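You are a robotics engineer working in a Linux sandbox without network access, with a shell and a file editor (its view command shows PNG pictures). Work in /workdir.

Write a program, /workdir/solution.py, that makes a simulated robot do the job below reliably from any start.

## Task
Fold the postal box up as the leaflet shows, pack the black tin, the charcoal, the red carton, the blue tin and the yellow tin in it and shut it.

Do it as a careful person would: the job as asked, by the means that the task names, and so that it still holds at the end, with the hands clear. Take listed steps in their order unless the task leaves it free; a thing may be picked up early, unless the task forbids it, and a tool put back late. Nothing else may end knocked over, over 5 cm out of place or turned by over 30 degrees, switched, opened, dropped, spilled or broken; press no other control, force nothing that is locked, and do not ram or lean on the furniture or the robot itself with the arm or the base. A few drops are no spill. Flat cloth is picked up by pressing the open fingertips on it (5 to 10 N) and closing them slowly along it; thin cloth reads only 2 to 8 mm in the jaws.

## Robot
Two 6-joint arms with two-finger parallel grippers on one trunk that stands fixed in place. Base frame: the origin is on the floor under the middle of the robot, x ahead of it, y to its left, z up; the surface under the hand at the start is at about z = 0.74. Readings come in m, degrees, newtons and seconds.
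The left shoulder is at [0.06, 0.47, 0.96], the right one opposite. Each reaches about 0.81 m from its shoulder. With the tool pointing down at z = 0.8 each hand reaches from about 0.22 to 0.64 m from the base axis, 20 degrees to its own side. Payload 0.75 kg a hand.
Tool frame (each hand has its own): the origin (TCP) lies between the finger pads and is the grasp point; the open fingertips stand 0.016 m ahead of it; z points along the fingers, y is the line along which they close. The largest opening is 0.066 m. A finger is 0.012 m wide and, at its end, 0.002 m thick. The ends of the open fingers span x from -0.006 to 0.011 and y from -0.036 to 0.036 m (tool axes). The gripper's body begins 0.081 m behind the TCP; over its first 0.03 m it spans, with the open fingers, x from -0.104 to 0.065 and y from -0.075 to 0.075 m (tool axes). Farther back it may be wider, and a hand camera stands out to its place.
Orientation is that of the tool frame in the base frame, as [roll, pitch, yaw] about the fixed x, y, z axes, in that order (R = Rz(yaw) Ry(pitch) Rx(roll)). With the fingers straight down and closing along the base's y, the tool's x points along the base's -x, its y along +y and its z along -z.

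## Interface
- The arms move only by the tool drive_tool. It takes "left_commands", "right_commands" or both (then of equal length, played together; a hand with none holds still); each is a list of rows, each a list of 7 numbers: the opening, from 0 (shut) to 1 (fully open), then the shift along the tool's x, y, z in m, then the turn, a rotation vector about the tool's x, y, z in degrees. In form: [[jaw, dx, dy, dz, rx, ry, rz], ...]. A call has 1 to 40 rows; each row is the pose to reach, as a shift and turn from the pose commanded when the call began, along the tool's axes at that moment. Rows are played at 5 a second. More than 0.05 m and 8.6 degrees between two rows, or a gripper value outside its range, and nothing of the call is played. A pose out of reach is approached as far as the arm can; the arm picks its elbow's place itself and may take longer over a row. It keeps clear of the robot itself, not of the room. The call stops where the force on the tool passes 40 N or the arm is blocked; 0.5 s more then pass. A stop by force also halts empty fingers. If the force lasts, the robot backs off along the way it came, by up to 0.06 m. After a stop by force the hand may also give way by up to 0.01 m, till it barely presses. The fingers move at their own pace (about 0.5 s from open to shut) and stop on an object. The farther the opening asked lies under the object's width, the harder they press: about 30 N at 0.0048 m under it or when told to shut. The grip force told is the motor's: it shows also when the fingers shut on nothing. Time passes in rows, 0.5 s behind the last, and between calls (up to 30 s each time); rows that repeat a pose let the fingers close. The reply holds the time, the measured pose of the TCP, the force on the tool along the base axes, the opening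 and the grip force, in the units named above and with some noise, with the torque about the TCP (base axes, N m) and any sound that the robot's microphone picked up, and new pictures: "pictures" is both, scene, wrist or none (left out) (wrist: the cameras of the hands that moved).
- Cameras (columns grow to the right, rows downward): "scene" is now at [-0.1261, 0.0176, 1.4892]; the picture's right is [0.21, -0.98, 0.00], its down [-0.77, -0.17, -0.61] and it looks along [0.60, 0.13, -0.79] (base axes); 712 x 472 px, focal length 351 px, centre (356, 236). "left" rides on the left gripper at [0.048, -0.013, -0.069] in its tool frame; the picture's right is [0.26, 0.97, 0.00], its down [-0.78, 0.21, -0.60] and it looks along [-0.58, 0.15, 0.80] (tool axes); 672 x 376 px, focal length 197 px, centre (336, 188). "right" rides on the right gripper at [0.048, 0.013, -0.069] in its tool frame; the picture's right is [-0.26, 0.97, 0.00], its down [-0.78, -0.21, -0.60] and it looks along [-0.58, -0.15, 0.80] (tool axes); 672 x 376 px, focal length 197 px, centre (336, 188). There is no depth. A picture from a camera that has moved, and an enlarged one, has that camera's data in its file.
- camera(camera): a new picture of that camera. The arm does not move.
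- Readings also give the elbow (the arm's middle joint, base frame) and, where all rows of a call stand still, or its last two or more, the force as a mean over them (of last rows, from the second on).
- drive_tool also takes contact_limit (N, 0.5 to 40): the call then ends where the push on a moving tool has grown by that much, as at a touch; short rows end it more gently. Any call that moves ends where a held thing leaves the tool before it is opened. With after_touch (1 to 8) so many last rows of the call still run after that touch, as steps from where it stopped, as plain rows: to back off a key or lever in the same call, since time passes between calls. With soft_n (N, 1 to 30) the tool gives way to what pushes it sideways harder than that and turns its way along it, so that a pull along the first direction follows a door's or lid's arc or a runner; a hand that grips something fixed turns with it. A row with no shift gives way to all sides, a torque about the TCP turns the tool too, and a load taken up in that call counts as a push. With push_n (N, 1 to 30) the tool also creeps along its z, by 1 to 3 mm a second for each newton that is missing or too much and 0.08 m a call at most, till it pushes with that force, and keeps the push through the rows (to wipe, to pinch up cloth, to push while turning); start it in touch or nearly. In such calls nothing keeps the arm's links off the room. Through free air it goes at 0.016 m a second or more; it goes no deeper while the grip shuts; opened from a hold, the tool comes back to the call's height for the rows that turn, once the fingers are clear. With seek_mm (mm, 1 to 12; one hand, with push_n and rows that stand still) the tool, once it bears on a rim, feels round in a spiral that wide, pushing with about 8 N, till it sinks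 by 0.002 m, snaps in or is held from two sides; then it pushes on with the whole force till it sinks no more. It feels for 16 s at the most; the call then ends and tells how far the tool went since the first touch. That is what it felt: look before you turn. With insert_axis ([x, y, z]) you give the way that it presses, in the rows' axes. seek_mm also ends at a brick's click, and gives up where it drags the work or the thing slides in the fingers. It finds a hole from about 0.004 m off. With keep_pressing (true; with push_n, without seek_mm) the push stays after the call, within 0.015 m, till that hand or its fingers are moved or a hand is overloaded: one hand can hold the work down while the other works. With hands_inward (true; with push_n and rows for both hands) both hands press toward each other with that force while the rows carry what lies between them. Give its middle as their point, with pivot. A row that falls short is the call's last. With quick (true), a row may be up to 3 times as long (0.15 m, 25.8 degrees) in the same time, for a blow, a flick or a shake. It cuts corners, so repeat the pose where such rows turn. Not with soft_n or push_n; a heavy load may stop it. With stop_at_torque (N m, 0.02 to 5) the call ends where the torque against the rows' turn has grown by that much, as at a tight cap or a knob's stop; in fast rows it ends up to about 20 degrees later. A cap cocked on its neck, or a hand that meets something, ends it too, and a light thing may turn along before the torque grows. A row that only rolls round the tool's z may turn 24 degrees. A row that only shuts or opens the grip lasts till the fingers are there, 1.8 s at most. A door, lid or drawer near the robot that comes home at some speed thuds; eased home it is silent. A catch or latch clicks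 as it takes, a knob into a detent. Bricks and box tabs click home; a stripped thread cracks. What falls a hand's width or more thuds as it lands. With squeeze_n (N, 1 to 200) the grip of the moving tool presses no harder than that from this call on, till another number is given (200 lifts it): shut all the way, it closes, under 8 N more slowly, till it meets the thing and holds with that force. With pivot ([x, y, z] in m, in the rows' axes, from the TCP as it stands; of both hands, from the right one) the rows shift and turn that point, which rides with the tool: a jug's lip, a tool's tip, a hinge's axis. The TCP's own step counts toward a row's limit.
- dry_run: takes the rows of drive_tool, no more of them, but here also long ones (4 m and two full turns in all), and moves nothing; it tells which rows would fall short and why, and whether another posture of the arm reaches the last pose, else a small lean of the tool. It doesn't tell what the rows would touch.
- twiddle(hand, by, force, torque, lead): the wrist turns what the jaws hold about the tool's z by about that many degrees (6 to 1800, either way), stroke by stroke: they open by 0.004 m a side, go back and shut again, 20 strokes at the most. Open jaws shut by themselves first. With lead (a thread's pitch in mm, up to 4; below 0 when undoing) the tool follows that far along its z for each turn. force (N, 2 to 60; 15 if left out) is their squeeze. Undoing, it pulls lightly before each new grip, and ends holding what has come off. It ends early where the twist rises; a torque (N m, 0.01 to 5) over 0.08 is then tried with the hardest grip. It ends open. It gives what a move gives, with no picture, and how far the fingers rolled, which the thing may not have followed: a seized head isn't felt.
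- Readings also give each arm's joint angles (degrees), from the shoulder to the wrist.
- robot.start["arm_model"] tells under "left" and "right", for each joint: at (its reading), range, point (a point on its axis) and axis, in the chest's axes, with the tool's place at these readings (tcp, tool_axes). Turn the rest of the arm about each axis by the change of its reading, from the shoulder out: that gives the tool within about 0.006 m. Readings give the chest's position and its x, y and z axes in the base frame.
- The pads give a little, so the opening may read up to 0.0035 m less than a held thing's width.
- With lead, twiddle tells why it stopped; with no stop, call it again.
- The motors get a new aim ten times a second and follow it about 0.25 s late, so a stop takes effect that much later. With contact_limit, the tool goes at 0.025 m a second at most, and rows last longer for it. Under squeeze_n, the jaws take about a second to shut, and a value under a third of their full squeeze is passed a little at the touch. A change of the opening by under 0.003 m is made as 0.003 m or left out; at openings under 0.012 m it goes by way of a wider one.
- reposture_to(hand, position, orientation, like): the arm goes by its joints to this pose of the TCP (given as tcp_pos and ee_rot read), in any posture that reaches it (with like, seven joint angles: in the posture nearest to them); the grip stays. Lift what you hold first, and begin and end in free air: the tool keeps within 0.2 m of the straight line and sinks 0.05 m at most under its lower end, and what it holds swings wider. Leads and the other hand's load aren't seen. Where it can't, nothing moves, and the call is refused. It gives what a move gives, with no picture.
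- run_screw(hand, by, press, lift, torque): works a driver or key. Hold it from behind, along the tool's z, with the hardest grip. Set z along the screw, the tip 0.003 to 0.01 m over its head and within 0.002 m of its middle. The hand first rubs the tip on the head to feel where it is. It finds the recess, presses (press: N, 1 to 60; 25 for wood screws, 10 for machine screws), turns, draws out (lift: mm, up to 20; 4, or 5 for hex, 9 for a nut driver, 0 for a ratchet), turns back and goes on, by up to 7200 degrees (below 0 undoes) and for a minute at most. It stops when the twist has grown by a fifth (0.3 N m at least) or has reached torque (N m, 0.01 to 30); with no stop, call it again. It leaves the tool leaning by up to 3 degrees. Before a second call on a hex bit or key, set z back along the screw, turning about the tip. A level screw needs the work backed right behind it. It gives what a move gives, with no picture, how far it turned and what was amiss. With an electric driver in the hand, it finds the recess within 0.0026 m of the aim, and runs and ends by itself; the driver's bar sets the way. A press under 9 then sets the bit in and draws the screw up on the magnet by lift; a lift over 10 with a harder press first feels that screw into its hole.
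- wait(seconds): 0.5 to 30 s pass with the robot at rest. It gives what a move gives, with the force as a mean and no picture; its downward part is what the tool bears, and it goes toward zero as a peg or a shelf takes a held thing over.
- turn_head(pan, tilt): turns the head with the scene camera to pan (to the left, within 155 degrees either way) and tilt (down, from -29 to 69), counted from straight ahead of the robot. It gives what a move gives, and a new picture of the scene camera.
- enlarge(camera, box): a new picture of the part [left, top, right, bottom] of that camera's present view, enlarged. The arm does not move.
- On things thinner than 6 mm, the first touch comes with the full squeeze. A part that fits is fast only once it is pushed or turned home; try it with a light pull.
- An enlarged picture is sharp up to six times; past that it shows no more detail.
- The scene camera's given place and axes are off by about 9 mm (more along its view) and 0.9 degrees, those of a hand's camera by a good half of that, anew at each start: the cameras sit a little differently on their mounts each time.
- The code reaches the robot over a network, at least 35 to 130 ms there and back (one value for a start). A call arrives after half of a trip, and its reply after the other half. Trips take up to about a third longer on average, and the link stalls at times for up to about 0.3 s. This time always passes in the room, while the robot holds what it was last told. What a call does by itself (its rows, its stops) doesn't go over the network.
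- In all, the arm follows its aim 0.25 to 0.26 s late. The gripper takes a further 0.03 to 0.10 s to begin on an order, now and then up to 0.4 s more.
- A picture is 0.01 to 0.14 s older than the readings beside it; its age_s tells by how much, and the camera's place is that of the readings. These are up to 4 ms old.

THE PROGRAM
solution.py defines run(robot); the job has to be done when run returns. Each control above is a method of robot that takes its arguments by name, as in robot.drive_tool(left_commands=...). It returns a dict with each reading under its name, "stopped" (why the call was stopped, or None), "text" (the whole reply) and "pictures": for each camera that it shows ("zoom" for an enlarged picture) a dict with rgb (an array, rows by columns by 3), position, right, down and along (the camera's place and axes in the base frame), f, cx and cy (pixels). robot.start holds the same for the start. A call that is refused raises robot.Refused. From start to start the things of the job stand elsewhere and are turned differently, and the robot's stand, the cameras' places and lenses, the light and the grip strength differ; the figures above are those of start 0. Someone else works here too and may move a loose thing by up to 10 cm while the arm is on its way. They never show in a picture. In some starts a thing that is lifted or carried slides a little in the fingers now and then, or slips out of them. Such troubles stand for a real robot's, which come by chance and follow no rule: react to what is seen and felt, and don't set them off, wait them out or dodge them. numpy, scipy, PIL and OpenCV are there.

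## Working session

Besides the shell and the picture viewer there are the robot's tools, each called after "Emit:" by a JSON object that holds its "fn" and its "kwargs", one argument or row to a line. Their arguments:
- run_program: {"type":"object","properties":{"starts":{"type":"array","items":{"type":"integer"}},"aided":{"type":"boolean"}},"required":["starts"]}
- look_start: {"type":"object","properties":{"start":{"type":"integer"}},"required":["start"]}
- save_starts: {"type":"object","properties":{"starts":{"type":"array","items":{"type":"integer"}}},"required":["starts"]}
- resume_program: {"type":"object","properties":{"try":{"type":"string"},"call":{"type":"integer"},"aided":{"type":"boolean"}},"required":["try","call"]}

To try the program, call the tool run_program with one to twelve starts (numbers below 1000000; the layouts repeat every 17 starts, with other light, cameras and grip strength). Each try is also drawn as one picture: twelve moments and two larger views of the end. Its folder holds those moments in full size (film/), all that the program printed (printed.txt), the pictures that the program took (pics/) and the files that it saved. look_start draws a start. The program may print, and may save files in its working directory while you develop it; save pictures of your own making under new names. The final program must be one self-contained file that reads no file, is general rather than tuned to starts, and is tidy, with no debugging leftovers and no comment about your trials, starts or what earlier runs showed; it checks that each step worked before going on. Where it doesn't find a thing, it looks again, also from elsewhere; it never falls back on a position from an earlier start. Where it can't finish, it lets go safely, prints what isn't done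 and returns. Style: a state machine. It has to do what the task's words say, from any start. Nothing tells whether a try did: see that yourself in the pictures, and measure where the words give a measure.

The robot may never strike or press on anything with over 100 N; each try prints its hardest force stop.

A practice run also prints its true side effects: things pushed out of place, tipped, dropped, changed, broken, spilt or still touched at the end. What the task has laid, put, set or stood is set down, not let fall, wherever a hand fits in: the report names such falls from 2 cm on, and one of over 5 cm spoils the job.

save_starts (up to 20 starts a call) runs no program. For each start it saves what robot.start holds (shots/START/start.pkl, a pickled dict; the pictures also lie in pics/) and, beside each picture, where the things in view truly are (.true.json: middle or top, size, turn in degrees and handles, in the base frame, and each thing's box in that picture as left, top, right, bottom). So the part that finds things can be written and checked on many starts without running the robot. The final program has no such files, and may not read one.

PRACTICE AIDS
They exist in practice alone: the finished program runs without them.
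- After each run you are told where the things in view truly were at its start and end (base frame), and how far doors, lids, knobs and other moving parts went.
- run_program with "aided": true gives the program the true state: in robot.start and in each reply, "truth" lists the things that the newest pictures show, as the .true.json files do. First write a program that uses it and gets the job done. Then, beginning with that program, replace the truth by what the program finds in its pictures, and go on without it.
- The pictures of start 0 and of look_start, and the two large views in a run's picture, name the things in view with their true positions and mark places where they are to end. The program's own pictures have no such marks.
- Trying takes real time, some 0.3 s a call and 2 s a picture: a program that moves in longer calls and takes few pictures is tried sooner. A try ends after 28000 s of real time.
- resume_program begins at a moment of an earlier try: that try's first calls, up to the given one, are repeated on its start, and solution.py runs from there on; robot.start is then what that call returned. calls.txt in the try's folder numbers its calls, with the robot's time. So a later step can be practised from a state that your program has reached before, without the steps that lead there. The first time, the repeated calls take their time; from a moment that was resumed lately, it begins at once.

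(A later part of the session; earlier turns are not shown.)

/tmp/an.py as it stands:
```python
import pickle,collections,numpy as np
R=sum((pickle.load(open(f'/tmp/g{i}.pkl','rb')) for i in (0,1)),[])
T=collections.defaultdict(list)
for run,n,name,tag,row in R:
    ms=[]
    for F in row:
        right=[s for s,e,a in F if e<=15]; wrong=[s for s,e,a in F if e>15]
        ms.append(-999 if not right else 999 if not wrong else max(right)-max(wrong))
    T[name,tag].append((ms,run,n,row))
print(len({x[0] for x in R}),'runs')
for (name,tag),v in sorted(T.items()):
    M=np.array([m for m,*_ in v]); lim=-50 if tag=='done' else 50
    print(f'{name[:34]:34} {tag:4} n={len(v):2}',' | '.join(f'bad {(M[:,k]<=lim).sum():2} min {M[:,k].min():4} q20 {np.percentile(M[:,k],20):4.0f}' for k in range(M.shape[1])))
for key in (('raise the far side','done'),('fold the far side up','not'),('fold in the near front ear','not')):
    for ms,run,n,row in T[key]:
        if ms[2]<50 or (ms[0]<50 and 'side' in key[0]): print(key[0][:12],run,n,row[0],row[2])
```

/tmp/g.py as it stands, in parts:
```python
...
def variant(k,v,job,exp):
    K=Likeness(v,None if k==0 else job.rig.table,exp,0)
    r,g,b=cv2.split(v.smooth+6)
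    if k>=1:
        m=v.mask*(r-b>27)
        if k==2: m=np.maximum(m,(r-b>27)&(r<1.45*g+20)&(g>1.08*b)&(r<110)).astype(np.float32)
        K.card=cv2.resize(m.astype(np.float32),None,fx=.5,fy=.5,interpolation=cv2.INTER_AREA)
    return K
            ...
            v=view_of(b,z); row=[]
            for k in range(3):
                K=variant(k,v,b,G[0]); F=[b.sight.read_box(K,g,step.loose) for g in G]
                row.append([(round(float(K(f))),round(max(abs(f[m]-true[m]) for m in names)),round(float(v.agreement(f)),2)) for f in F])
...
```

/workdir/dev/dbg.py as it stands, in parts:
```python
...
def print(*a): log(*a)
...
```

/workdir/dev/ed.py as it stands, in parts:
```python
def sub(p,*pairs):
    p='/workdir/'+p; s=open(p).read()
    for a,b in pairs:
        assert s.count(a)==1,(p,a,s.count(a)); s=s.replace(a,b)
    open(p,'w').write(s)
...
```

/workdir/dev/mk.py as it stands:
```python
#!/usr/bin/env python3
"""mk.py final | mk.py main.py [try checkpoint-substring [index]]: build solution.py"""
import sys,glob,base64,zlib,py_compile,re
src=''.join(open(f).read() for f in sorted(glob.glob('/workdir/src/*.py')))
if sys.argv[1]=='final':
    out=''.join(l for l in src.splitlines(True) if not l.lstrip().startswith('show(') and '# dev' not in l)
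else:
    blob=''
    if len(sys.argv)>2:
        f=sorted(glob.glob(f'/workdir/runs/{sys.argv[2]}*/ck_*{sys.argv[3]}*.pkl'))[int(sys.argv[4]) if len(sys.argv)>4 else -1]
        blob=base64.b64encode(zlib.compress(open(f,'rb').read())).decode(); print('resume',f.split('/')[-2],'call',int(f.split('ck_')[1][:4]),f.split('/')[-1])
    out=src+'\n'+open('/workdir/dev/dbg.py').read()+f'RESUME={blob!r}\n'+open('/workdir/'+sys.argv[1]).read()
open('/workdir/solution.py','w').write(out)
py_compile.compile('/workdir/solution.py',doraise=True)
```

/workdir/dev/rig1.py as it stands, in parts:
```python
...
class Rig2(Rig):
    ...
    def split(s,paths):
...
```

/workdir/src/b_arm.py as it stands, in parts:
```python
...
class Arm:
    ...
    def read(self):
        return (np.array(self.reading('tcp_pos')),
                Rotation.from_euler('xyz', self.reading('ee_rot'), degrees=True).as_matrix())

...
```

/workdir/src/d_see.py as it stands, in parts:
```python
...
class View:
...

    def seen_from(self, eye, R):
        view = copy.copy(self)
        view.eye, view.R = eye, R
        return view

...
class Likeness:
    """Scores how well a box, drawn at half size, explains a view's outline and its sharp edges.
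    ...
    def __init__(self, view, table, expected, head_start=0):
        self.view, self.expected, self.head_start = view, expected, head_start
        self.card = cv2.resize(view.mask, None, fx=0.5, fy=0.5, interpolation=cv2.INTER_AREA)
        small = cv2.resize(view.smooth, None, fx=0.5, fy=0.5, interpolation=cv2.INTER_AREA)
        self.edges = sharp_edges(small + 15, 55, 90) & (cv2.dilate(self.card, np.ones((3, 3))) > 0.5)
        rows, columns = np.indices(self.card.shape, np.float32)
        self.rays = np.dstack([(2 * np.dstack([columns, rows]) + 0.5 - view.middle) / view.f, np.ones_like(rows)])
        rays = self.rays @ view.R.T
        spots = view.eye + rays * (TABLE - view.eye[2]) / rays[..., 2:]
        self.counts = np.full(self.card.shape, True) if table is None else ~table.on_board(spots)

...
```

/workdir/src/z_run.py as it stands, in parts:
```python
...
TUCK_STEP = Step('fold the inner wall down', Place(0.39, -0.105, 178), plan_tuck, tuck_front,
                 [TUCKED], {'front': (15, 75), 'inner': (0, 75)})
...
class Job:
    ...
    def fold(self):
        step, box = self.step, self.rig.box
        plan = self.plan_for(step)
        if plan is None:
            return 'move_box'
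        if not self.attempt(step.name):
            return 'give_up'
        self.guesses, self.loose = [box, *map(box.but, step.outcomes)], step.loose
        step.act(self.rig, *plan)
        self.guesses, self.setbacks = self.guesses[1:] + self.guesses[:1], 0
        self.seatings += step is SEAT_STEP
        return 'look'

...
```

```bash
cd /workdir && cat > /tmp/e.py <<'E'
exec(open('/workdir/dev/ed.py').read())
sub('src/d_see.py',
('''    def seen_from(self, eye, R):''','''    def card_in_light_and_shade(self):
        """The mask of card with its deep shades, but without the warm shadow that it casts on the table."""
        r, g, b = cv2.split(self.smooth + 6)
        return np.where(r < 110, (r - b > 27) & (r < 1.45 * g + 20) & (g > 1.08 * b), self.mask).astype(np.float32)

    def seen_from(self, eye, R):'''),
('''self.card = cv2.resize(view.mask, None,''','''self.card = cv2.resize(view.card_in_light_and_shade(), None,'''))
sub('src/z_run.py',
('''        self.guesses, self.setbacks = self.guesses[1:] + self.guesses[:1], 0
''','''        heard_home = step is TUCK_STEP and self.rig.clicks > 0
        self.guesses, self.setbacks = self.guesses[1:] + ([] if heard_home else [box]), 0
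'''))
E
python3 /tmp/e.py; python3 /tmp/r.py | grep -v "^ " | head -7
python3 - <<'E'
s=open('/tmp/g.py').read()
s=s.replace("for k in range(3):","for k in range(1):").replace("K=variant(k,v,b,G[0])","K=Likeness(v,b.rig.table,G[0],0)")
open('/tmp/g3.py','w').write(s)
E
cp /tmp/g0.pkl /tmp/g0_old.pkl; cp /tmp/g1.pkl /tmp/g1_old.pkl
export OMP_NUM_THREADS=1 OPENBLAS_NUM_THREADS=1
(python3 /tmp/g3.py 0 > /tmp/g0.txt 2>&1 &) ; (python3 /tmp/g3.py 1 > /tmp/g1.txt 2>&1 &) ; sleep 550; pgrep -f g3.py; cat /tmp/g0.txt /tmp/g1.txt
```

```text
before [ 0.392 -0.108] 179.7 front=51 top=55 sideN=91 earNf=81 earNb=91 sideF=82 earFf=89 earFb=94 0.5805424
395_zoom [ 0.401 -0.101] 179.1 front=90 top=90 inner=90 sideN=90 earNf=90 earNb=91 sideF=90 earFf=90 earFb=94 0.66 97
395_zoom [ 0.399 -0.1  ] 179.3 front=15 top=55 sideN=92 earNf=81 earNb=90 sideF=83 earFf=89 earFb=94 0.4 -441
397_zoom [ 0.401 -0.101] 179.0 front=90 top=90 inner=90 sideN=90 earNf=90 earNb=90 sideF=90 earFf=90 earFb=94 0.59 53
397_zoom [ 0.399 -0.101] 179.3 front=15 top=55 sideN=92 earNf=81 earNb=90 sideF=83 earFf=89 earFb=94 0.38 -480
418_zoom [ 0.403 -0.102] 179.0 front=90 top=90 inner=90 sideN=90 earNf=90 earNb=91 sideF=90 earFf=90 earFb=94 0.66 -31
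418_zoom [ 0.401 -0.101] 179.4 front=16 top=55 sideN=91 earNf=81 earNb=90 sideF=82 earFf=89 earFb=94 0.39 -511
19210
```

```bash
cd /workdir && while pgrep -f "python3 /tmp/g3" >/dev/null; do sleep 5; done; sed -i '/^for key in/,$d' /tmp/an.py; python3 /tmp/an.py | grep -v "bad  0 min  999"; python3 dev/mk.py final; python3 dev/lint.py
```

```text
34 runs
fold in the near front ear         done n=34 bad  0 min    0 q20  999
fold in the near front ear         not  n=34 bad  4 min -999 q20  999
fold the far side up               done n=34 bad  0 min   65 q20   93
fold the far side up               not  n=34 bad 10 min -999 q20  -42
fold the inner wall down           done n=32 bad  0 min  217 q20  286
fold the inner wall down           not  n=32 bad  0 min  236 q20  332
fold the near side up              done n=34 bad  0 min   68 q20  999
fold the near side up              not  n=34 bad  1 min   29 q20  999
lift the back ear of the far side  not  n=34 bad  4 min    0 q20  999
lift the back ear of the near side not  n=33 bad 27 min    0 q20    0
raise the far side                 done n=34 bad  7 min -999 q20 -403
once only: []
frame 657 {'name'}
undefined: set()
long: [] lines 2675
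```

```bash
cd /workdir && sleep 45; cat /tmp/g0.txt /tmp/g1.txt; cat >> /tmp/an.py <<'E'
for ms,run,n,row in T['fold in the near front ear','done']:
    if ms[0]<900: print(run,n,row)
E
python3 /tmp/an.py | sed -n '1p;$p'; diff bak/final_105.py solution.py
```

```text
35 runs
098_start127 251 [[(-1512, 108, 0.58), (-1512, 1, 0.57)]]
844a845,849
>     def card_in_light_and_shade(self):
>         """The mask of card with its deep shades, but without the warm shadow that it casts on the table."""
>         r, g, b = cv2.split(self.smooth + 6)
>         return np.where(r < 110, (r - b > 27) & (r < 1.45 * g + 20) & (g > 1.08 * b), self.mask).astype(np.float32)
> 
1019a1025,1028
>     def on_board(self, points):
>         """Which of these points lie on the goods' board or at its rim."""
>         return (self.apart[self.cells(points)] < 2 * GRID) & (self.height[self.cells(points)] == self.LOW)
> 
1030a1040
>     The goods' board has the colour of card, so it doesn't count.
1033c1043
<     def __init__(self, view, expected, head_start=0):
---
>     def __init__(self, view, table, expected, head_start=0):
1035c1045
<         self.card = cv2.resize(view.mask, None, fx=0.5, fy=0.5, interpolation=cv2.INTER_AREA)
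---
>         self.card = cv2.resize(view.card_in_light_and_shade(), None, fx=0.5, fy=0.5, interpolation=cv2.INTER_AREA)
1039a1050,1052
>         rays = self.rays @ view.R.T
>         spots = view.eye + rays * (TABLE - view.eye[2]) / rays[..., 2:]
>         self.counts = np.full(self.card.shape, True) if table is None else ~table.on_board(spots)
1065,1066c1078,1079
<         unlike = np.abs((labels > 0) - self.card).sum()
<         return (self.edges & near).sum() - 0.25 * borders.sum() - 0.15 * unlike - surprise
---
>         unlike = np.abs((labels > 0) - self.card)
>         return ((self.edges & near) - 0.25 * borders - 0.15 * unlike).sum(where=self.counts) - surprise
1205c1218
<         likeness = Likeness(self.view_of(*guesses, guesses[0].but(least)), guesses[0], head_start)
---
>         likeness = Likeness(self.view_of(*guesses, guesses[0].but(least)), self.rig.table, guesses[0], head_start)
1370c1383,1384
<         if len(shots) < 6 or np.linalg.norm(self.read_box(Likeness(view, box), box, {}).centre - box.centre) > 0.002:
---
>         now = self.read_box(Likeness(view, self.rig.table, box), box, {})
>         if len(shots) < 6 or np.linalg.norm(now.centre - box.centre) > 0.002:
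2572c2586,2587
<         self.guesses, self.setbacks = self.guesses[1:] + self.guesses[:1], 0
---
>         heard_home = step is TUCK_STEP and self.rig.clicks > 0
>         self.guesses, self.setbacks = self.guesses[1:] + ([] if heard_home else [box]), 0
```

Emit:
{"fn": "run_program", "kwargs": {
  "starts": [231,232,233,234,235,236,237,238,239,243]
}}

```text
start 231: the program ran to its end; ended at 1119 s after 579 calls; force stops 0; side effects: none; picture: runs/108_start231/film.png
truly, at the start (base frame, m): postal box middle [0.38, -0.167, 0.741], turned -176.0 degrees; black tin middle [0.521, 0.119, 0.758], turned -92.0 degrees; postal box inside top [0.38, -0.169, 0.743], turned -176.0 degrees; charcoal middle [0.447, 0.13, 0.758], turned -99.0 degrees; red carton middle [0.383, 0.14, 0.757], turned -106.0 degrees; blue tin middle [0.324, 0.186, 0.758], turned -99.0 degrees; yellow tin middle [0.284, 0.121, 0.758], turned -99.0 degrees; postal box front wall middle [0.373, -0.062, 0.741], turned to -0.0 degrees (shut 90.0, open 0.0); postal box right side middle [0.259, -0.175, 0.741], turned to 0.0 degrees (shut 90.0, open 0.0); postal box wall top middle [0.371, -0.035, 0.741], turned to -0.0 degrees (shut 90.0, open 0.0); postal box right front ear middle [0.252, -0.068, 0.741], turned to -0.0 degrees (shut 90.0, open 0.0); postal box inner wall middle [0.369, -0.008, 0.741], turned to -0.0 degrees (shut 90.0, open 0.0); order board middle [0.403, 0.137, 0.744], turned -99.0 degrees; postal box back wall middle [0.387, -0.273, 0.741], turned to -0.0 degrees (shut 90.0, open 0.0); picture ledge middle [0.455, 0.272, 0.748], turned 0.0 degrees; postal box left side middle [0.5, -0.16, 0.741], turned to 0.0 degrees (shut 90.0, open 0.0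)
truly, at the end (base frame, m): postal box middle [0.358, -0.042, 0.741], turned -174.0 degrees; black tin middle [0.36, -0.073, 0.753], turned -84.0 degrees; postal box inside top [0.358, -0.044, 0.743], turned -174.0 degrees; charcoal middle [0.417, -0.063, 0.753], turned -84.0 degrees; red carton middle [0.308, -0.076, 0.752], turned -84.0 degrees; blue tin middle [0.366, 0.0, 0.753], turned -93.0 degrees; yellow tin middle [0.311, -0.009, 0.753], turned -94.0 degrees; ledge peg middle [0.284, 0.49, 0.747], turned -90.0 degrees; wing nut middle [0.285, 0.542, 0.749], turned -90.0 degrees; folded yellow painting shirt middle [0.41, -0.625, 0.771], turned -89.0 degrees; top rail middle [0.3, 0.35, 0.746], turned -90.0 degrees; folded yellow painting shirt middle [0.42, -0.621, 0.75], turned -91.0 degrees; wing nut middle [0.285, 0.608, 0.749], turned -90.0 degrees; easel foot middle [0.45, 0.42, 0.766], turned -90.0 degrees; weighted easel sole middle [0.435, 0.575, 0.754], turned -90.0 degrees; easel upright middle [0.456, 0.363, 0.749], turned -90.0 degrees
truly, parts that move: postal box front wall turns from 90 (shut) to 0 (open) degrees: -0 at the start, -0.7 to 90.6 on the way, 89.4 at the end; postal box right side turns from 90 (shut) to 0 (open) degrees: 0 at the start, -0.2 to 148.3 on the way, 89.7 at the end; postal box wall top turns from 90 (shut) to 0 (open) degrees: -0 at the start, -0.3 to 97.1 on the way, 93.3 at the end; postal box right front ear turns from 90 (shut) to 0 (open) degrees: -0 at the start, -27.8 to 147 on the way, 89.6 at the end; postal box inner wall turns from 90 (shut) to 0 (open) degrees: -0 at the start, -0 to 110 on the way, 85.8 at the end; postal box back wall turns from 90 (shut) to 0 (open) degrees: -0 at the start,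 -0.7 to 90.5 on the way, 87.4 at the end; postal box left side turns from 90 (shut) to 0 (open) degrees: 0 at the start, -0.2 to 147.6 on the way, 90.2 at the end; postal box lid flap turns from 90 (shut) to 0 (open) degrees: 0 at the start, -18.3 to 117.9 on the way, 86.5 at the end

start 232: the program ran to its end; ended at 1038 s after 559 calls; force stops 0; side effects: none; picture: runs/108_start232/film.png
truly, at the start (base frame, m): postal box middle [0.351, -0.198, 0.741], turned 154.0 degrees; black tin middle [0.517, 0.104, 0.758], turned -81.0 degrees; postal box inside top [0.351, -0.2, 0.743], turned 154.0 degrees; charcoal middle [0.442, 0.102, 0.758], turned -88.0 degrees; red carton middle [0.377, 0.099, 0.757], turned -95.0 degrees; blue tin middle [0.311, 0.133, 0.758], turned -88.0 degrees; yellow tin middle [0.283, 0.062, 0.758], turned -88.0 degrees; order board middle [0.397, 0.1, 0.744], turned -88.0 degrees; picture ledge middle [0.455, 0.222, 0.748], turned 0.0 degrees; top rail middle [0.3, 0.3, 0.746], turned -90.0 degrees; easel upright middle [0.456, 0.313, 0.749], turned -90.0 degrees; easel foot middle [0.45, 0.37, 0.766], turned -90.0 degrees; postal box right side middle [0.243, -0.145, 0.741], turned to 0.0 degrees (shut 90.0, open 0.0); postal box right front ear middle [0.291, -0.049, 0.741], turned to -0.0 degrees (shut 90.0, open 0.0); postal box front wall middle [0.398, -0.103, 0.741], turned to -0.0 degrees (shut 90.0, open 0.0); postal box inner wall middle [0.422, -0.055, 0.741], turned to -0.0 degrees (shut 90.0, open 0.0)
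truly, at the end (base frame, m): postal box middle [0.348, -0.055, 0.741], turned -179.0 degrees; black tin middle [0.348, -0.081, 0.753], turned -89.0 degrees; postal box inside top [0.348, -0.056, 0.743], turned -179.0 degrees; charcoal middle [0.406, -0.078, 0.753], turned -89.0 degrees; red carton middle [0.296, -0.083, 0.752], turned -89.0 degrees; blue tin middle [0.359, -0.015, 0.753], turned -88.0 degrees; yellow tin middle [0.301, -0.014, 0.753], turned -88.0 degrees; wing nut middle [0.285, 0.492, 0.749], turned -90.0 degrees; ledge peg middle [0.284, 0.44, 0.747], turned -90.0 degrees; wing nut middle [0.285, 0.558, 0.749], turned -90.0 degrees; folded yellow painting shirt middle [0.41, -0.675, 0.771], turned -89.0 degrees; ledge peg middle [0.284, 0.61, 0.747], turned -90.0 degrees; folded yellow painting shirt middle [0.42, -0.671, 0.75], turned -91.0 degrees; weighted easel sole middle [0.435, 0.525, 0.754], turned -90.0 degrees; top rail middle [0.3, 0.3, 0.746], turned -90.0 degrees; easel foot middle [0.45, 0.37, 0.766], turned -90.0 degrees
truly, parts that move: postal box right side turns from 90 (shut) to 0 (open) degrees: 0 at the start, -1 to 152.3 on the way, 90.3 at the end; postal box right front ear turns from 90 (shut) to 0 (open) degrees: -0 at the start, -42.6 to 147.2 on the way, 89.6 at the end; postal box front wall turns from 90 (shut) to 0 (open) degrees: -0 at the start, -1 to 90.5 on the way, 89.4 at the end; postal box inner wall turns from 90 (shut) to 0 (open) degrees: -0 at the start, -0 to 110.7 on the way, 85.7 at the end; postal box lid flap turns from 90 (shut) to 0 (open) degrees: 0 at the start, -19.2 to 117.7 on the way, 86 at the end; postal box left lid wing turns from 90 (shut) to 0 (open) degrees: 0 at the start, -0.3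 to 154.1 on the way, 91.1 at the end; postal box lid turns from 90 (shut) to 0 (open) degrees: -0 at the start, -0.4 to 94.7 on the way, 93.7 at the end; postal box wall top turns from 90 (shut) to 0 (open) degrees: -0 at the start, -0.3 to 97.5 on the way, 93.5 at the end

start 233: the program ran to its end; ended at 1027 s after 558 calls; force stops 0; side effects: none; picture: runs/108_start233/film.png
truly, at the start (base frame, m): postal box middle [0.404, -0.151, 0.741], turned 178.0 degrees; black tin middle [0.574, 0.159, 0.758], turned -76.0 degrees; postal box inside top [0.404, -0.153, 0.743], turned 178.0 degrees; charcoal middle [0.5, 0.149, 0.758], turned -83.0 degrees; red carton middle [0.435, 0.141, 0.757], turned -90.0 degrees; blue tin middle [0.366, 0.168, 0.758], turned -83.0 degrees; yellow tin middle [0.345, 0.095, 0.758], turned -83.0 degrees; picture ledge middle [0.505, 0.272, 0.748], turned 0.0 degrees; postal box right side middle [0.283, -0.148, 0.741], turned to 0.0 degrees (shut 90.0, open 0.0); easel upright middle [0.505, 0.363, 0.749], turned -90.0 degrees; top rail middle [0.35, 0.35, 0.746], turned -90.0 degrees; order board middle [0.455, 0.143, 0.744], turned -83.0 degrees; postal box right back ear middle [0.28, -0.253, 0.741], turned to 0.0 degrees (shut 90.0, open 0.0); postal box right front ear middle [0.287, -0.04, 0.741], turned to -0.0 degrees (shut 90.0, open 0.0); easel foot middle [0.5, 0.42, 0.766], turned -90.0 degrees; postal box back wall middle [0.401, -0.257, 0.741], turned to -0.0 degrees (shut 90.0, open 0.0)
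truly, at the end (base frame, m): postal box middle [0.358, -0.044, 0.741], turned -175.0 degrees; black tin middle [0.36, -0.073, 0.753], turned -85.0 degrees; postal box inside top [0.359, -0.046, 0.743], turned -175.0 degrees; charcoal middle [0.417, -0.062, 0.753], turned -85.0 degrees; red carton middle [0.308, -0.079, 0.752], turned -85.0 degrees; blue tin middle [0.365, -0.001, 0.753], turned -77.0 degrees; yellow tin middle [0.309, -0.006, 0.753], turned -77.0 degrees; ledge peg middle [0.333, 0.49, 0.747], turned -90.0 degrees; wing nut middle [0.335, 0.542, 0.749], turned -90.0 degrees; top rail middle [0.35, 0.35, 0.746], turned -90.0 degrees; folded yellow painting shirt middle [0.46, -0.625, 0.771], turned -89.0 degrees; wing nut middle [0.335, 0.608, 0.749], turned -90.0 degrees; folded yellow painting shirt middle [0.47, -0.62, 0.75], turned -91.0 degrees; easel foot middle [0.5, 0.42, 0.766], turned -90.0 degrees; ledge peg middle [0.333, 0.66, 0.747], turned -90.0 degrees; weighted easel sole middle [0.485, 0.575, 0.754], turned -90.0 degrees
truly, parts that move: postal box right side turns from 90 (shut) to 0 (open) degrees: 0 at the start, -0.7 to 148.7 on the way, 89.8 at the end; postal box right back ear turns from 90 (shut) to 0 (open) degrees: 0 at the start, -31.2 to 154.5 on the way, 89.6 at the end; postal box right front ear turns from 90 (shut) to 0 (open) degrees: -0 at the start, -29.5 to 146.4 on the way, 89.6 at the end; postal box back wall turns from 90 (shut) to 0 (open) degrees: -0 at the start, -0.7 to 90.5 on the way, 87.4 at the end; postal box lid flap turns from 90 (shut) to 0 (open) degrees: 0 at the start, -17 to 117.6 on the way, 86.2 at the end; postal box right lid wing turns from 90 (shut) to 0 (open) degrees: 0 at the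 start, -0.1 to 148.3 on the way, 87.6 at the end; postal box left back ear turns from 90 (shut) to 0 (open) degrees: 0 at the start, -33.6 to 153.5 on the way, 89.4 at the end; postal box left side turns from 90 (shut) to 0 (open) degrees: 0 at the start, -0.2 to 149.5 on the way, 90.1 at the end

start 234: the program ran to its end; ended at 1061 s after 554 calls; force stops 0; side effects: none; picture: runs/108_start234/film.png
truly, at the start (base frame, m): postal box middle [0.405, -0.183, 0.741], turned -156.0 degrees; black tin middle [0.552, 0.141, 0.758], turned -82.0 degrees; postal box inside top [0.405, -0.184, 0.743], turned -156.0 degrees; charcoal middle [0.477, 0.14, 0.758], turned -90.0 degrees; red carton middle [0.412, 0.139, 0.757], turned -96.0 degrees; blue tin middle [0.346, 0.173, 0.758], turned -89.0 degrees; yellow tin middle [0.318, 0.103, 0.758], turned -89.0 degrees; postal box front wall middle [0.362, -0.086, 0.741], turned to -0.0 degrees (shut 90.0, open 0.0); postal box wall top middle [0.351, -0.061, 0.741], turned to -0.0 degrees (shut 90.0, open 0.0); postal box inner wall middle [0.34, -0.036, 0.741], turned to 0.0 degrees (shut 90.0, open 0.0); postal box right front ear middle [0.251, -0.133, 0.741], turned to -0.0 degrees (shut 90.0, open 0.0); order board middle [0.432, 0.139, 0.744], turned -89.0 degrees; postal box left front ear middle [0.472, -0.036, 0.741], turned to -0.0 degrees (shut 90.0, open 0.0); postal box right side middle [0.294, -0.231, 0.741], turned to 0.0 degrees (shut 90.0, open 0.0); picture ledge middle [0.505, 0.272, 0.748], turned 0.0 degrees; postal box left side middle [0.515, -0.134, 0.741], turned to 0.0 degrees (shut 90.0, open 0.0)
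truly, at the end (base frame, m): postal box middle [0.355, -0.038, 0.741], turned -173.0 degrees; black tin middle [0.358, -0.066, 0.753], turned -84.0 degrees; postal box inside top [0.355, -0.04, 0.743], turned -173.0 degrees; charcoal middle [0.414, -0.054, 0.753], turned -83.0 degrees; red carton middle [0.304, -0.072, 0.752], turned -84.0 degrees; blue tin middle [0.36, 0.006, 0.753], turned -82.0 degrees; yellow tin middle [0.304, 0.0, 0.753], turned -83.0 degrees; ledge peg middle [0.334, 0.49, 0.747], turned -90.0 degrees; wing nut middle [0.335, 0.542, 0.749], turned -90.0 degrees; top rail middle [0.35, 0.35, 0.746], turned -90.0 degrees; folded yellow painting shirt middle [0.46, -0.626, 0.771], turned -88.0 degrees; wing nut middle [0.335, 0.608, 0.749], turned -90.0 degrees; folded yellow painting shirt middle [0.47, -0.621, 0.75], turned -91.0 degrees; ledge peg middle [0.334, 0.66, 0.747], turned -90.0 degrees; easel foot middle [0.5, 0.42, 0.766], turned -90.0 degrees; weighted easel sole middle [0.485, 0.575, 0.754], turned -90.0 degrees
truly, parts that move: postal box front wall turns from 90 (shut) to 0 (open) degrees: -0 at the start, -1.4 to 90.7 on the way, 89.4 at the end; postal box wall top turns from 90 (shut) to 0 (open) degrees: -0 at the start, -0.3 to 97.4 on the way, 93.9 at the end; postal box inner wall turns from 90 (shut) to 0 (open) degrees: 0 at the start, 0 to 108.2 on the way, 85.2 at the end; postal box right front ear turns from 90 (shut) to 0 (open) degrees: -0 at the start, -27.7 to 147.1 on the way, 89.6 at the end; postal box left front ear turns from 90 (shut) to 0 (open) degrees: -0 at the start, -35.1 to 145.3 on the way, 89.6 at the end; postal box right side turns from 90 (shut) to 0 (open) degrees: 0 at the start, -0.9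 to 146.1 on the way, 89.8 at the end; postal box left side turns from 90 (shut) to 0 (open) degrees: 0 at the start, -0.2 to 150.2 on the way, 90.1 at the end; postal box right lid wing turns from 90 (shut) to 0 (open) degrees: 0 at the start, -0.2 to 151.1 on the way, 89.4 at the end

start 235: the program ran to its end; ended at 792 s after 463 calls; force stops 0; side effects: none; picture: runs/108_start235/film.png
truly, at the start (base frame, m): postal box middle [0.42, -0.142, 0.741], turned -168.0 degrees; black tin middle [0.544, 0.13, 0.758], turned -85.0 degrees; postal box inside top [0.421, -0.144, 0.743], turned -168.0 degrees; charcoal middle [0.469, 0.133, 0.758], turned -92.0 degrees; red carton middle [0.404, 0.135, 0.757], turned -99.0 degrees; blue tin middle [0.34, 0.173, 0.758], turned -92.0 degrees; yellow tin middle [0.308, 0.104, 0.758], turned -92.0 degrees; postal box right side middle [0.302, -0.168, 0.741], turned to 0.0 degrees (shut 90.0, open 0.0); postal box right front ear middle [0.28, -0.063, 0.741], turned to -0.0 degrees (shut 90.0, open 0.0); order board middle [0.424, 0.134, 0.744], turned -92.0 degrees; postal box front wall middle [0.398, -0.039, 0.741], turned to -0.0 degrees (shut 90.0, open 0.0); postal box wall top middle [0.392, -0.012, 0.741], turned to -0.0 degrees (shut 90.0, open 0.0); postal box right back ear middle [0.325, -0.271, 0.741], turned to 0.0 degrees (shut 90.0, open 0.0); postal box inner wall middle [0.386, 0.014, 0.741], turned to 0.0 degrees (shut 90.0, open 0.0); postal box back wall middle [0.443, -0.246, 0.741], turned to -0.0 degrees (shut 90.0, open 0.0); postal box left side middle [0.538, -0.117, 0.741], turned to 0.0 degrees (shut 90.0, open 0.0)
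truly, at the end (base frame, m): postal box middle [0.386, -0.119, 0.741], turned 180.0 degrees; black tin middle [0.544, 0.13, 0.758], turned -85.0 degrees; postal box inside top [0.386, -0.12, 0.743], turned 180.0 degrees; charcoal middle [0.469, 0.133, 0.758], turned -92.0 degrees; red carton middle [0.404, 0.135, 0.757], turned -99.0 degrees; blue tin middle [0.34, 0.173, 0.758], turned -92.0 degrees; yellow tin middle [0.308, 0.104, 0.758], turned -92.0 degrees; ledge peg middle [0.334, 0.49, 0.747], turned -90.0 degrees; wing nut middle [0.335, 0.542, 0.749], turned -90.0 degrees; top rail middle [0.35, 0.35, 0.746], turned -90.0 degrees; postal box lid flap middle [0.386, -0.349, 0.903], turned to 1.3 degrees (shut 90.0, open 0.0); wing nut middle [0.335, 0.608, 0.749], turned -90.0 degrees; folded yellow painting shirt middle [0.46, -0.625, 0.771], turned -89.0 degrees; folded yellow painting shirt middle [0.47, -0.621, 0.75], turned -91.0 degrees; ledge peg middle [0.334, 0.66, 0.747], turned -90.0 degrees; easel foot middle [0.5, 0.42, 0.766], turned -90.0 degrees
truly, parts that move: postal box right side turns from 90 (shut) to 0 (open) degrees: 0 at the start, -1 to 149.5 on the way, 89.5 at the end; postal box right front ear turns from 90 (shut) to 0 (open) degrees: -0 at the start, -32.6 to 146.3 on the way, 89.6 at the end; postal box front wall turns from 90 (shut) to 0 (open) degrees: -0 at the start, -2.1 to 90.5 on the way, 89.4 at the end; postal box wall top turns from 90 (shut) to 0 (open) degrees: -0 at the start, -0.2 to 96.6 on the way, 88.9 at the end; postal box right back ear turns from 90 (shut) to 0 (open) degrees: 0 at the start, -34 to 151.7 on the way, 89.4 at the end; postal box inner wall turns from 90 (shut) to 0 (open) degrees: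 0 at the start, 0 to 109 on the way, 90.3 at the end; postal box back wall turns from 90 (shut) to 0 (open) degrees: -0 at the start, -1.3 to 38.8 on the way, 38.7 at the end; postal box left side turns from 90 (shut) to 0 (open) degrees: 0 at the start, -0.5 to 151.8 on the way, 89.9 at the end
setback: reposture_to was refused: it found no way there; nothing moved
setback: reposture_to was refused: it found no way there; nothing moved
setback: reposture_to was refused: it found no way there; nothing moved
setback: reposture_to was refused: it found no way there; nothing moved
setback: reposture_to was refused: it found no way there; nothing moved
not done: folding the box up, packing the black tin, packing the charcoal, packing the red carton, packing the blue tin, packing the yellow tin, shutting the lid

start 236: the program ran to its end; ended at 1028 s after 575 calls; force stops 0; side effects: none; picture: runs/108_start236/film.png
truly, at the start (base frame, m): postal box middle [0.428, -0.114, 0.741], turned 179.0 degrees; black tin middle [0.551, 0.138, 0.758], turned -85.0 degrees; postal box inside top [0.428, -0.116, 0.743], turned 179.0 degrees; charcoal middle [0.476, 0.141, 0.758], turned -92.0 degrees; red carton middle [0.411, 0.143, 0.757], turned -99.0 degrees; blue tin middle [0.348, 0.181, 0.758], turned -92.0 degrees; yellow tin middle [0.315, 0.112, 0.758], turned -92.0 degrees; postal box right side middle [0.307, -0.111, 0.741], turned to 0.0 degrees (shut 90.0, open 0.0); postal box right front ear middle [0.309, -0.004, 0.741], turned to -0.0 degrees (shut 90.0, open 0.0); postal box front wall middle [0.43, -0.008, 0.741], turned to -0.0 degrees (shut 90.0, open 0.0); postal box wall top middle [0.43, 0.019, 0.741], turned to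 -0.0 degrees (shut 90.0, open 0.0); postal box inner wall middle [0.431, 0.046, 0.741], turned to 0.0 degrees (shut 90.0, open 0.0); postal box right back ear middle [0.305, -0.217, 0.741], turned to 0.0 degrees (shut 90.0, open 0.0); postal box back wall middle [0.425, -0.22, 0.741], turned to -0.0 degrees (shut 90.0, open 0.0); postal box left side middle [0.548, -0.116, 0.741], turned to 0.0 degrees (shut 90.0, open 0.0); postal box left front ear middle [0.55, -0.009, 0.741], turned to -0.0 degrees (shut 90.0, open 0.0)
truly, at the end (base frame, m): postal box middle [0.362, -0.04, 0.741], turned -174.0 degrees; black tin middle [0.364, -0.065, 0.753], turned -84.0 degrees; charcoal middle [0.422, -0.058, 0.753], turned -83.0 degrees; red carton middle [0.313, -0.072, 0.752], turned -84.0 degrees; blue tin middle [0.366, 0.004, 0.753], turned -86.0 degrees; yellow tin middle [0.311, -0.004, 0.753], turned -86.0 degrees; ledge peg middle [0.334, 0.49, 0.747], turned -90.0 degrees; wing nut middle [0.335, 0.542, 0.749], turned -90.0 degrees; top rail middle [0.35, 0.35, 0.746], turned -90.0 degrees; folded yellow painting shirt middle [0.46, -0.625, 0.771], turned -89.0 degrees; wing nut middle [0.335, 0.608, 0.749], turned -90.0 degrees; folded yellow painting shirt middle [0.47, -0.621, 0.75], turned -91.0 degrees; easel foot middle [0.5, 0.42, 0.766], turned -90.0 degrees; ledge peg middle [0.334, 0.66, 0.747], turned -90.0 degrees; weighted easel sole middle [0.485, 0.575, 0.754], turned -90.0 degrees; easel upright middle [0.506, 0.363, 0.749], turned -90.0 degrees
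truly, parts that move: postal box right side turns from 90 (shut) to 0 (open) degrees: 0 at the start, -0.5 to 149.8 on the way, 90.2 at the end; postal box right front ear turns from 90 (shut) to 0 (open) degrees: -0 at the start, -33.7 to 145.7 on the way, 89.6 at the end; postal box front wall turns from 90 (shut) to 0 (open) degrees: -0 at the start, -1.4 to 90.6 on the way, 89.4 at the end; postal box wall top turns from 90 (shut) to 0 (open) degrees: -0 at the start, -0.3 to 97 on the way, 93.5 at the end; postal box inner wall turns from 90 (shut) to 0 (open) degrees: 0 at the start, 0 to 109.1 on the way, 85.7 at the end; postal box right back ear turns from 90 (shut) to 0 (open) degrees: 0 at the start, -35.1 to 151.2 on the way, 89.6 at the end; postal box back wall turns from 90 (shut) to 0 (open) degrees: -0 at the start, -1 to 90.5 on the way, 87.4 at the end; postal box left side turns from 90 (shut) to 0 (open) degrees: 0 at the start, -0.2 to 150.3 on the way, 90.1 at the end

start 237: the program ran to its end; ended at 1011 s after 548 calls; force stops 0; side effects: none; picture: runs/108_start237/film.png
truly, at the start (base frame, m): postal box middle [0.405, -0.167, 0.741], turned -158.0 degrees; black tin middle [0.552, 0.134, 0.758], turned -89.0 degrees; postal box inside top [0.406, -0.169, 0.743], turned -158.0 degrees; charcoal middle [0.478, 0.142, 0.758], turned -96.0 degrees; red carton middle [0.413, 0.148, 0.757], turned -103.0 degrees; blue tin middle [0.352, 0.191, 0.758], turned -96.0 degrees; yellow tin middle [0.315, 0.124, 0.758], turned -96.0 degrees; order board middle [0.433, 0.146, 0.744], turned -96.0 degrees; postal box right side middle [0.293, -0.212, 0.741], turned to 0.0 degrees (shut 90.0, open 0.0); postal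 box right front ear middle [0.254, -0.112, 0.741], turned to -0.0 degrees (shut 90.0, open 0.0); postal box front wall middle [0.367, -0.069, 0.741], turned to -0.0 degrees (shut 90.0, open 0.0); postal box inner wall middle [0.347, -0.019, 0.741], turned to 0.0 degrees (shut 90.0, open 0.0); postal box wall top middle [0.357, -0.044, 0.741], turned to -0.0 degrees (shut 90.0, open 0.0); top rail middle [0.35, 0.35, 0.746], turned -90.0 degrees; picture ledge middle [0.505, 0.272, 0.748], turned 0.0 degrees; postal box right back ear middle [0.332, -0.309, 0.741], turned to 0.0 degrees (shut 90.0, open 0.0)
truly, at the end (base frame, m): postal box middle [0.36, -0.046, 0.741], turned -175.0 degrees; black tin middle [0.363, -0.074, 0.753], turned -85.0 degrees; postal box inside top [0.36, -0.048, 0.743], turned -175.0 degrees; charcoal middle [0.42, -0.062, 0.753], turned -84.0 degrees; red carton middle [0.309, -0.08, 0.752], turned -84.0 degrees; blue tin middle [0.367, -0.002, 0.753], turned -90.0 degrees; yellow tin middle [0.311, -0.007, 0.753], turned -90.0 degrees; ledge peg middle [0.334, 0.49, 0.747], turned -90.0 degrees; wing nut middle [0.335, 0.542, 0.749], turned -90.0 degrees; top rail middle [0.35, 0.35, 0.746], turned -90.0 degrees; folded yellow painting shirt middle [0.46, -0.625, 0.771], turned -89.0 degrees; wing nut middle [0.335, 0.608, 0.749], turned -90.0 degrees; folded yellow painting shirt middle [0.47, -0.621, 0.75], turned -91.0 degrees; easel foot middle [0.5, 0.42, 0.766], turned -90.0 degrees; ledge peg middle [0.334, 0.66, 0.747], turned -90.0 degrees; weighted easel sole middle [0.485, 0.575, 0.754], turned -90.0 degrees
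truly, parts that move: postal box right side turns from 90 (shut) to 0 (open) degrees: 0 at the start, -0.7 to 146.1 on the way, 89.8 at the end; postal box right front ear turns from 90 (shut) to 0 (open) degrees: -0 at the start, -23 to 146.5 on the way, 89.6 at the end; postal box front wall turns from 90 (shut) to 0 (open) degrees: -0 at the start, -1.5 to 90.5 on the way, 89.4 at the end; postal box inner wall turns from 90 (shut) to 0 (open) degrees: 0 at the start, 0 to 110.2 on the way, 85.7 at the end; postal box wall top turns from 90 (shut) to 0 (open) degrees: -0 at the start, -0.3 to 97.2 on the way, 93.4 at the end; postal box right back ear turns from 90 (shut) to 0 (open) degrees: 0 at the start, -24.8 to 154.4 on the way, 89.6 at the end; postal box right lid wing turns from 90 (shut) to 0 (open) degrees: 0 at the start, -0.9 to 150.2 on the way, 87.8 at the end; postal box lid flap turns from 90 (shut) to 0 (open) degrees: 0 at the start, -18.4 to 118.7 on the way, 86.6 at the end

start 238: the program ran to its end; ended at 1046 s after 573 calls; force stops 0; side effects: none; picture: runs/108_start238/film.png
truly, at the start (base frame, m): postal box middle [0.397, -0.122, 0.741], turned 153.0 degrees; black tin middle [0.518, 0.158, 0.758], turned -79.0 degrees; postal box inside top [0.397, -0.123, 0.743], turned 153.0 degrees; charcoal middle [0.443, 0.153, 0.758], turned -87.0 degrees; red carton middle [0.378, 0.149, 0.757], turned -93.0 degrees; blue tin middle [0.311, 0.18, 0.758], turned -86.0 degrees; yellow tin middle [0.286, 0.108, 0.758], turned -86.0 degrees; order board middle [0.398, 0.15, 0.744], turned -86.0 degrees; picture ledge middle [0.455, 0.272, 0.748], turned 0.0 degrees; postal box right side middle [0.289,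 -0.068, 0.741], turned to 0.0 degrees (shut 90.0, open 0.0); easel upright middle [0.456, 0.363, 0.749], turned -90.0 degrees; postal box right back ear middle [0.243, -0.162, 0.741], turned to 0.0 degrees (shut 90.0, open 0.0); top rail middle [0.3, 0.35, 0.746], turned -90.0 degrees; postal box right front ear middle [0.338, 0.028, 0.741], turned to -0.0 degrees (shut 90.0, open 0.0); postal box inner wall middle [0.469, 0.022, 0.741], turned to 0.0 degrees (shut 90.0, open 0.0); postal box back wall middle [0.35, -0.216, 0.741], turned to -0.0 degrees (shut 90.0, open 0.0)
truly, at the end (base frame, m): postal box middle [0.364, -0.044, 0.741], turned -174.0 degrees; black tin middle [0.367, -0.071, 0.753], turned -85.0 degrees; postal box inside top [0.364, -0.045, 0.743], turned -174.0 degrees; charcoal middle [0.426, -0.061, 0.753], turned -85.0 degrees; red carton middle [0.314, -0.073, 0.752], turned -85.0 degrees; blue tin middle [0.372, -0.001, 0.753], turned -80.0 degrees; yellow tin middle [0.315, -0.005, 0.753], turned -80.0 degrees; ledge peg middle [0.284, 0.49, 0.747], turned -90.0 degrees; folded yellow painting shirt middle [0.41, -0.625, 0.771], turned -89.0 degrees; wing nut middle [0.285, 0.542, 0.749], turned -90.0 degrees; top rail middle [0.3, 0.35, 0.746], turned -90.0 degrees; folded yellow painting shirt middle [0.42, -0.621, 0.75], turned -91.0 degrees; easel foot middle [0.45, 0.42, 0.766], turned -90.0 degrees; wing nut middle [0.285, 0.608, 0.749], turned -90.0 degrees; easel upright middle [0.456, 0.363, 0.749], turned -90.0 degrees; weighted easel sole middle [0.435, 0.575, 0.754], turned -90.0 degrees
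truly, parts that move: postal box right side turns from 90 (shut) to 0 (open) degrees: 0 at the start, -0.2 to 147.8 on the way, 89.6 at the end; postal box right back ear turns from 90 (shut) to 0 (open) degrees: 0 at the start, -27.8 to 154.1 on the way, 90.4 at the end; postal box right front ear turns from 90 (shut) to 0 (open) degrees: -0 at the start, -27.8 to 146.8 on the way, 89.6 at the end; postal box inner wall turns from 90 (shut) to 0 (open) degrees: 0 at the start, 0 to 108.8 on the way, 88.3 at the end; postal box back wall turns from 90 (shut) to 0 (open) degrees: -0 at the start, -1.2 to 90.5 on the way, 87.5 at the end; postal box lid flap turns from 90 (shut) to 0 (open) degrees: 0 at the start, -17.8 to 116 on the way, 85.8 at the end; postal box front wall turns from 90 (shut) to 0 (open) degrees: -0 at the start, -1.7 to 90.5 on the way, 89.4 at the end; postal box wall top turns from 90 (shut) to 0 (open) degrees: -0 at the start, -0.3 to 97.2 on the way, 90.9 at the end

start 239: the program ran to its end; ended at 1037 s after 565 calls; force stops 0; side effects: none; picture: runs/108_start239/film.png
truly, at the start (base frame, m): postal box middle [0.39, -0.136, 0.741], turned 177.0 degrees; black tin middle [0.525, 0.187, 0.758], turned -83.0 degrees; postal box inside top [0.39, -0.138, 0.743], turned 177.0 degrees; charcoal middle [0.45, 0.187, 0.758], turned -90.0 degrees; red carton middle [0.385, 0.186, 0.757], turned -97.0 degrees; blue tin middle [0.32, 0.222, 0.758], turned -90.0 degrees; yellow tin middle [0.29, 0.152, 0.758], turned -90.0 degrees; picture ledge middle [0.455, 0.322, 0.748], turned 0.0 degrees; order board middle [0.405, 0.187, 0.744], turned -90.0 degrees; postal box right side middle [0.269, -0.129,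 0.741], turned to 0.0 degrees (shut 90.0, open 0.0); postal box right front ear middle [0.276, -0.022, 0.741], turned to -0.0 degrees (shut 90.0, open 0.0); top rail middle [0.3, 0.4, 0.746], turned -90.0 degrees; easel upright middle [0.456, 0.413, 0.749], turned -90.0 degrees; postal box front wall middle [0.396, -0.031, 0.741], turned to -0.0 degrees (shut 90.0, open 0.0); postal box wall top middle [0.398, -0.003, 0.741], turned to -0.0 degrees (shut 90.0, open 0.0); postal box right back ear middle [0.264, -0.234, 0.741], turned to 0.0 degrees (shut 90.0, open 0.0)
truly, at the end (base frame, m): postal box middle [0.357, -0.032, 0.741], turned -173.0 degrees; black tin middle [0.361, -0.064, 0.753], turned -84.0 degrees; postal box inside top [0.357, -0.034, 0.743], turned -173.0 degrees; charcoal middle [0.417, -0.051, 0.753], turned -84.0 degrees; red carton middle [0.307, -0.067, 0.752], turned -84.0 degrees; blue tin middle [0.364, 0.009, 0.753], turned -84.0 degrees; yellow tin middle [0.307, 0.003, 0.753], turned -84.0 degrees; folded yellow painting shirt middle [0.41, -0.575, 0.771], turned -89.0 degrees; top rail middle [0.3, 0.4, 0.746], turned -90.0 degrees; ledge peg middle [0.284, 0.54, 0.747], turned -90.0 degrees; folded yellow painting shirt middle [0.42, -0.571, 0.75], turned -91.0 degrees; wing nut middle [0.285, 0.592, 0.749], turned -90.0 degrees; easel foot middle [0.45, 0.47, 0.766], turned -90.0 degrees; easel upright middle [0.456, 0.413, 0.749], turned -90.0 degrees; wing nut middle [0.285, 0.658, 0.749], turned -90.0 degrees; weighted easel sole middle [0.435, 0.625, 0.754], turned -90.0 degrees
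truly, parts that move: postal box right side turns from 90 (shut) to 0 (open) degrees: 0 at the start, -0.2 to 151.2 on the way, 90.1 at the end; postal box right front ear turns from 90 (shut) to 0 (open) degrees: -0 at the start, -39.1 to 147.4 on the way, 89.6 at the end; postal box front wall turns from 90 (shut) to 0 (open) degrees: -0 at the start, -3.7 to 90.5 on the way, 89.4 at the end; postal box wall top turns from 90 (shut) to 0 (open) degrees: -0 at the start, -0.3 to 97 on the way, 94.2 at the end; postal box right back ear turns from 90 (shut) to 0 (open) degrees: 0 at the start, -40.1 to 154.6 on the way, 90 at the end; postal box lid flap turns from 90 (shut) to 0 (open) degrees: 0 at the start, -17.8 to 118.3 on the way, 86.6 at the end; postal box right lid wing turns from 90 (shut) to 0 (open) degrees: 0 at the start, -0.2 to 149.6 on the way, 88 at the end; postal box lid turns from 90 (shut) to 0 (open) degrees: 0 at the start, -0.4 to 93 on the way, 93 at the end

start 243: the program ran to its end; ended at 1048 s after 567 calls; force stops 0; side effects: none; picture: runs/108_start243/film.png
truly, at the start (base frame, m): postal box middle [0.385, -0.185, 0.741], turned 172.0 degrees; black tin middle [0.53, 0.088, 0.758], turned -81.0 degrees; postal box inside top [0.385, -0.186, 0.743], turned 172.0 degrees; charcoal middle [0.455, 0.085, 0.758], turned -88.0 degrees; red carton middle [0.39, 0.083, 0.757], turned -95.0 degrees; blue tin middle [0.324, 0.116, 0.758], turned -88.0 degrees; yellow tin middle [0.296, 0.045, 0.758], turned -88.0 degrees; picture ledge middle [0.455, 0.222, 0.748], turned 0.0 degrees; top rail middle [0.3, 0.3, 0.746], turned -90.0 degrees; easel upright middle [0.456, 0.313, 0.749], turned -90.0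 degrees; order board middle [0.41, 0.083, 0.744], turned -88.0 degrees; easel foot middle [0.45, 0.37, 0.766], turned -90.0 degrees; postal box right side middle [0.265, -0.169, 0.741], turned to 0.0 degrees (shut 90.0, open 0.0); postal box right front ear middle [0.28, -0.062, 0.741], turned to -0.0 degrees (shut 90.0, open 0.0); postal box front wall middle [0.399, -0.08, 0.741], turned to -0.0 degrees (shut 90.0, open 0.0); postal box wall top middle [0.403, -0.053, 0.741], turned to -0.0 degrees (shut 90.0, open 0.0)
truly, at the end (base frame, m): postal box middle [0.362, -0.074, 0.741], turned 179.0 degrees; black tin middle [0.362, -0.101, 0.753], turned -91.0 degrees; postal box inside top [0.362, -0.076, 0.743], turned 179.0 degrees; charcoal middle [0.424, -0.095, 0.753], turned -90.0 degrees; red carton middle [0.31, -0.101, 0.752], turned -91.0 degrees; blue tin middle [0.373, -0.031, 0.753], turned -87.0 degrees; yellow tin middle [0.318, -0.031, 0.753], turned -88.0 degrees; ledge peg middle [0.284, 0.44, 0.747], turned -90.0 degrees; wing nut middle [0.285, 0.492, 0.749], turned -90.0 degrees; wing nut middle [0.285, 0.558, 0.749], turned -90.0 degrees; folded yellow painting shirt middle [0.41, -0.675, 0.771], turned -89.0 degrees; weighted easel sole middle [0.435, 0.525, 0.754], turned -90.0 degrees; folded yellow painting shirt middle [0.42, -0.671, 0.75], turned -91.0 degrees; top rail middle [0.3, 0.3, 0.746], turned -90.0 degrees; easel foot middle [0.45, 0.37, 0.766], turned -90.0 degrees; ledge peg middle [0.284, 0.61, 0.747], turned -90.0 degrees
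truly, parts that move: postal box right side turns from 90 (shut) to 0 (open) degrees: 0 at the start, -1.1 to 154.3 on the way, 89.8 at the end; postal box right front ear turns from 90 (shut) to 0 (open) degrees: -0 at the start, -50.4 to 147.2 on the way, 89.6 at the end; postal box front wall turns from 90 (shut) to 0 (open) degrees: -0 at the start, -2.3 to 90.5 on the way, 89.4 at the end; postal box wall top turns from 90 (shut) to 0 (open) degrees: -0 at the start, -0.2 to 96.9 on the way, 93.8 at the end; postal box lid flap turns from 90 (shut) to 0 (open) degrees: 0 at the start, -15.9 to 117.4 on the way, 86.2 at the end; postal box lid turns from 90 (shut) to 0 (open) degrees: 0 at the start, -0.4 to 94.2 on the way, 93.4 at the end; postal box left back ear turns from 90 (shut) to 0 (open) degrees: 0 at the start, -36.7 to 151.4 on the way, 89.6 at the end; postal box back wall turns from 90 (shut) to 0 (open) degrees: -0 at the start, -1.1 to 90.5 on the way, 87.4 at the end
```

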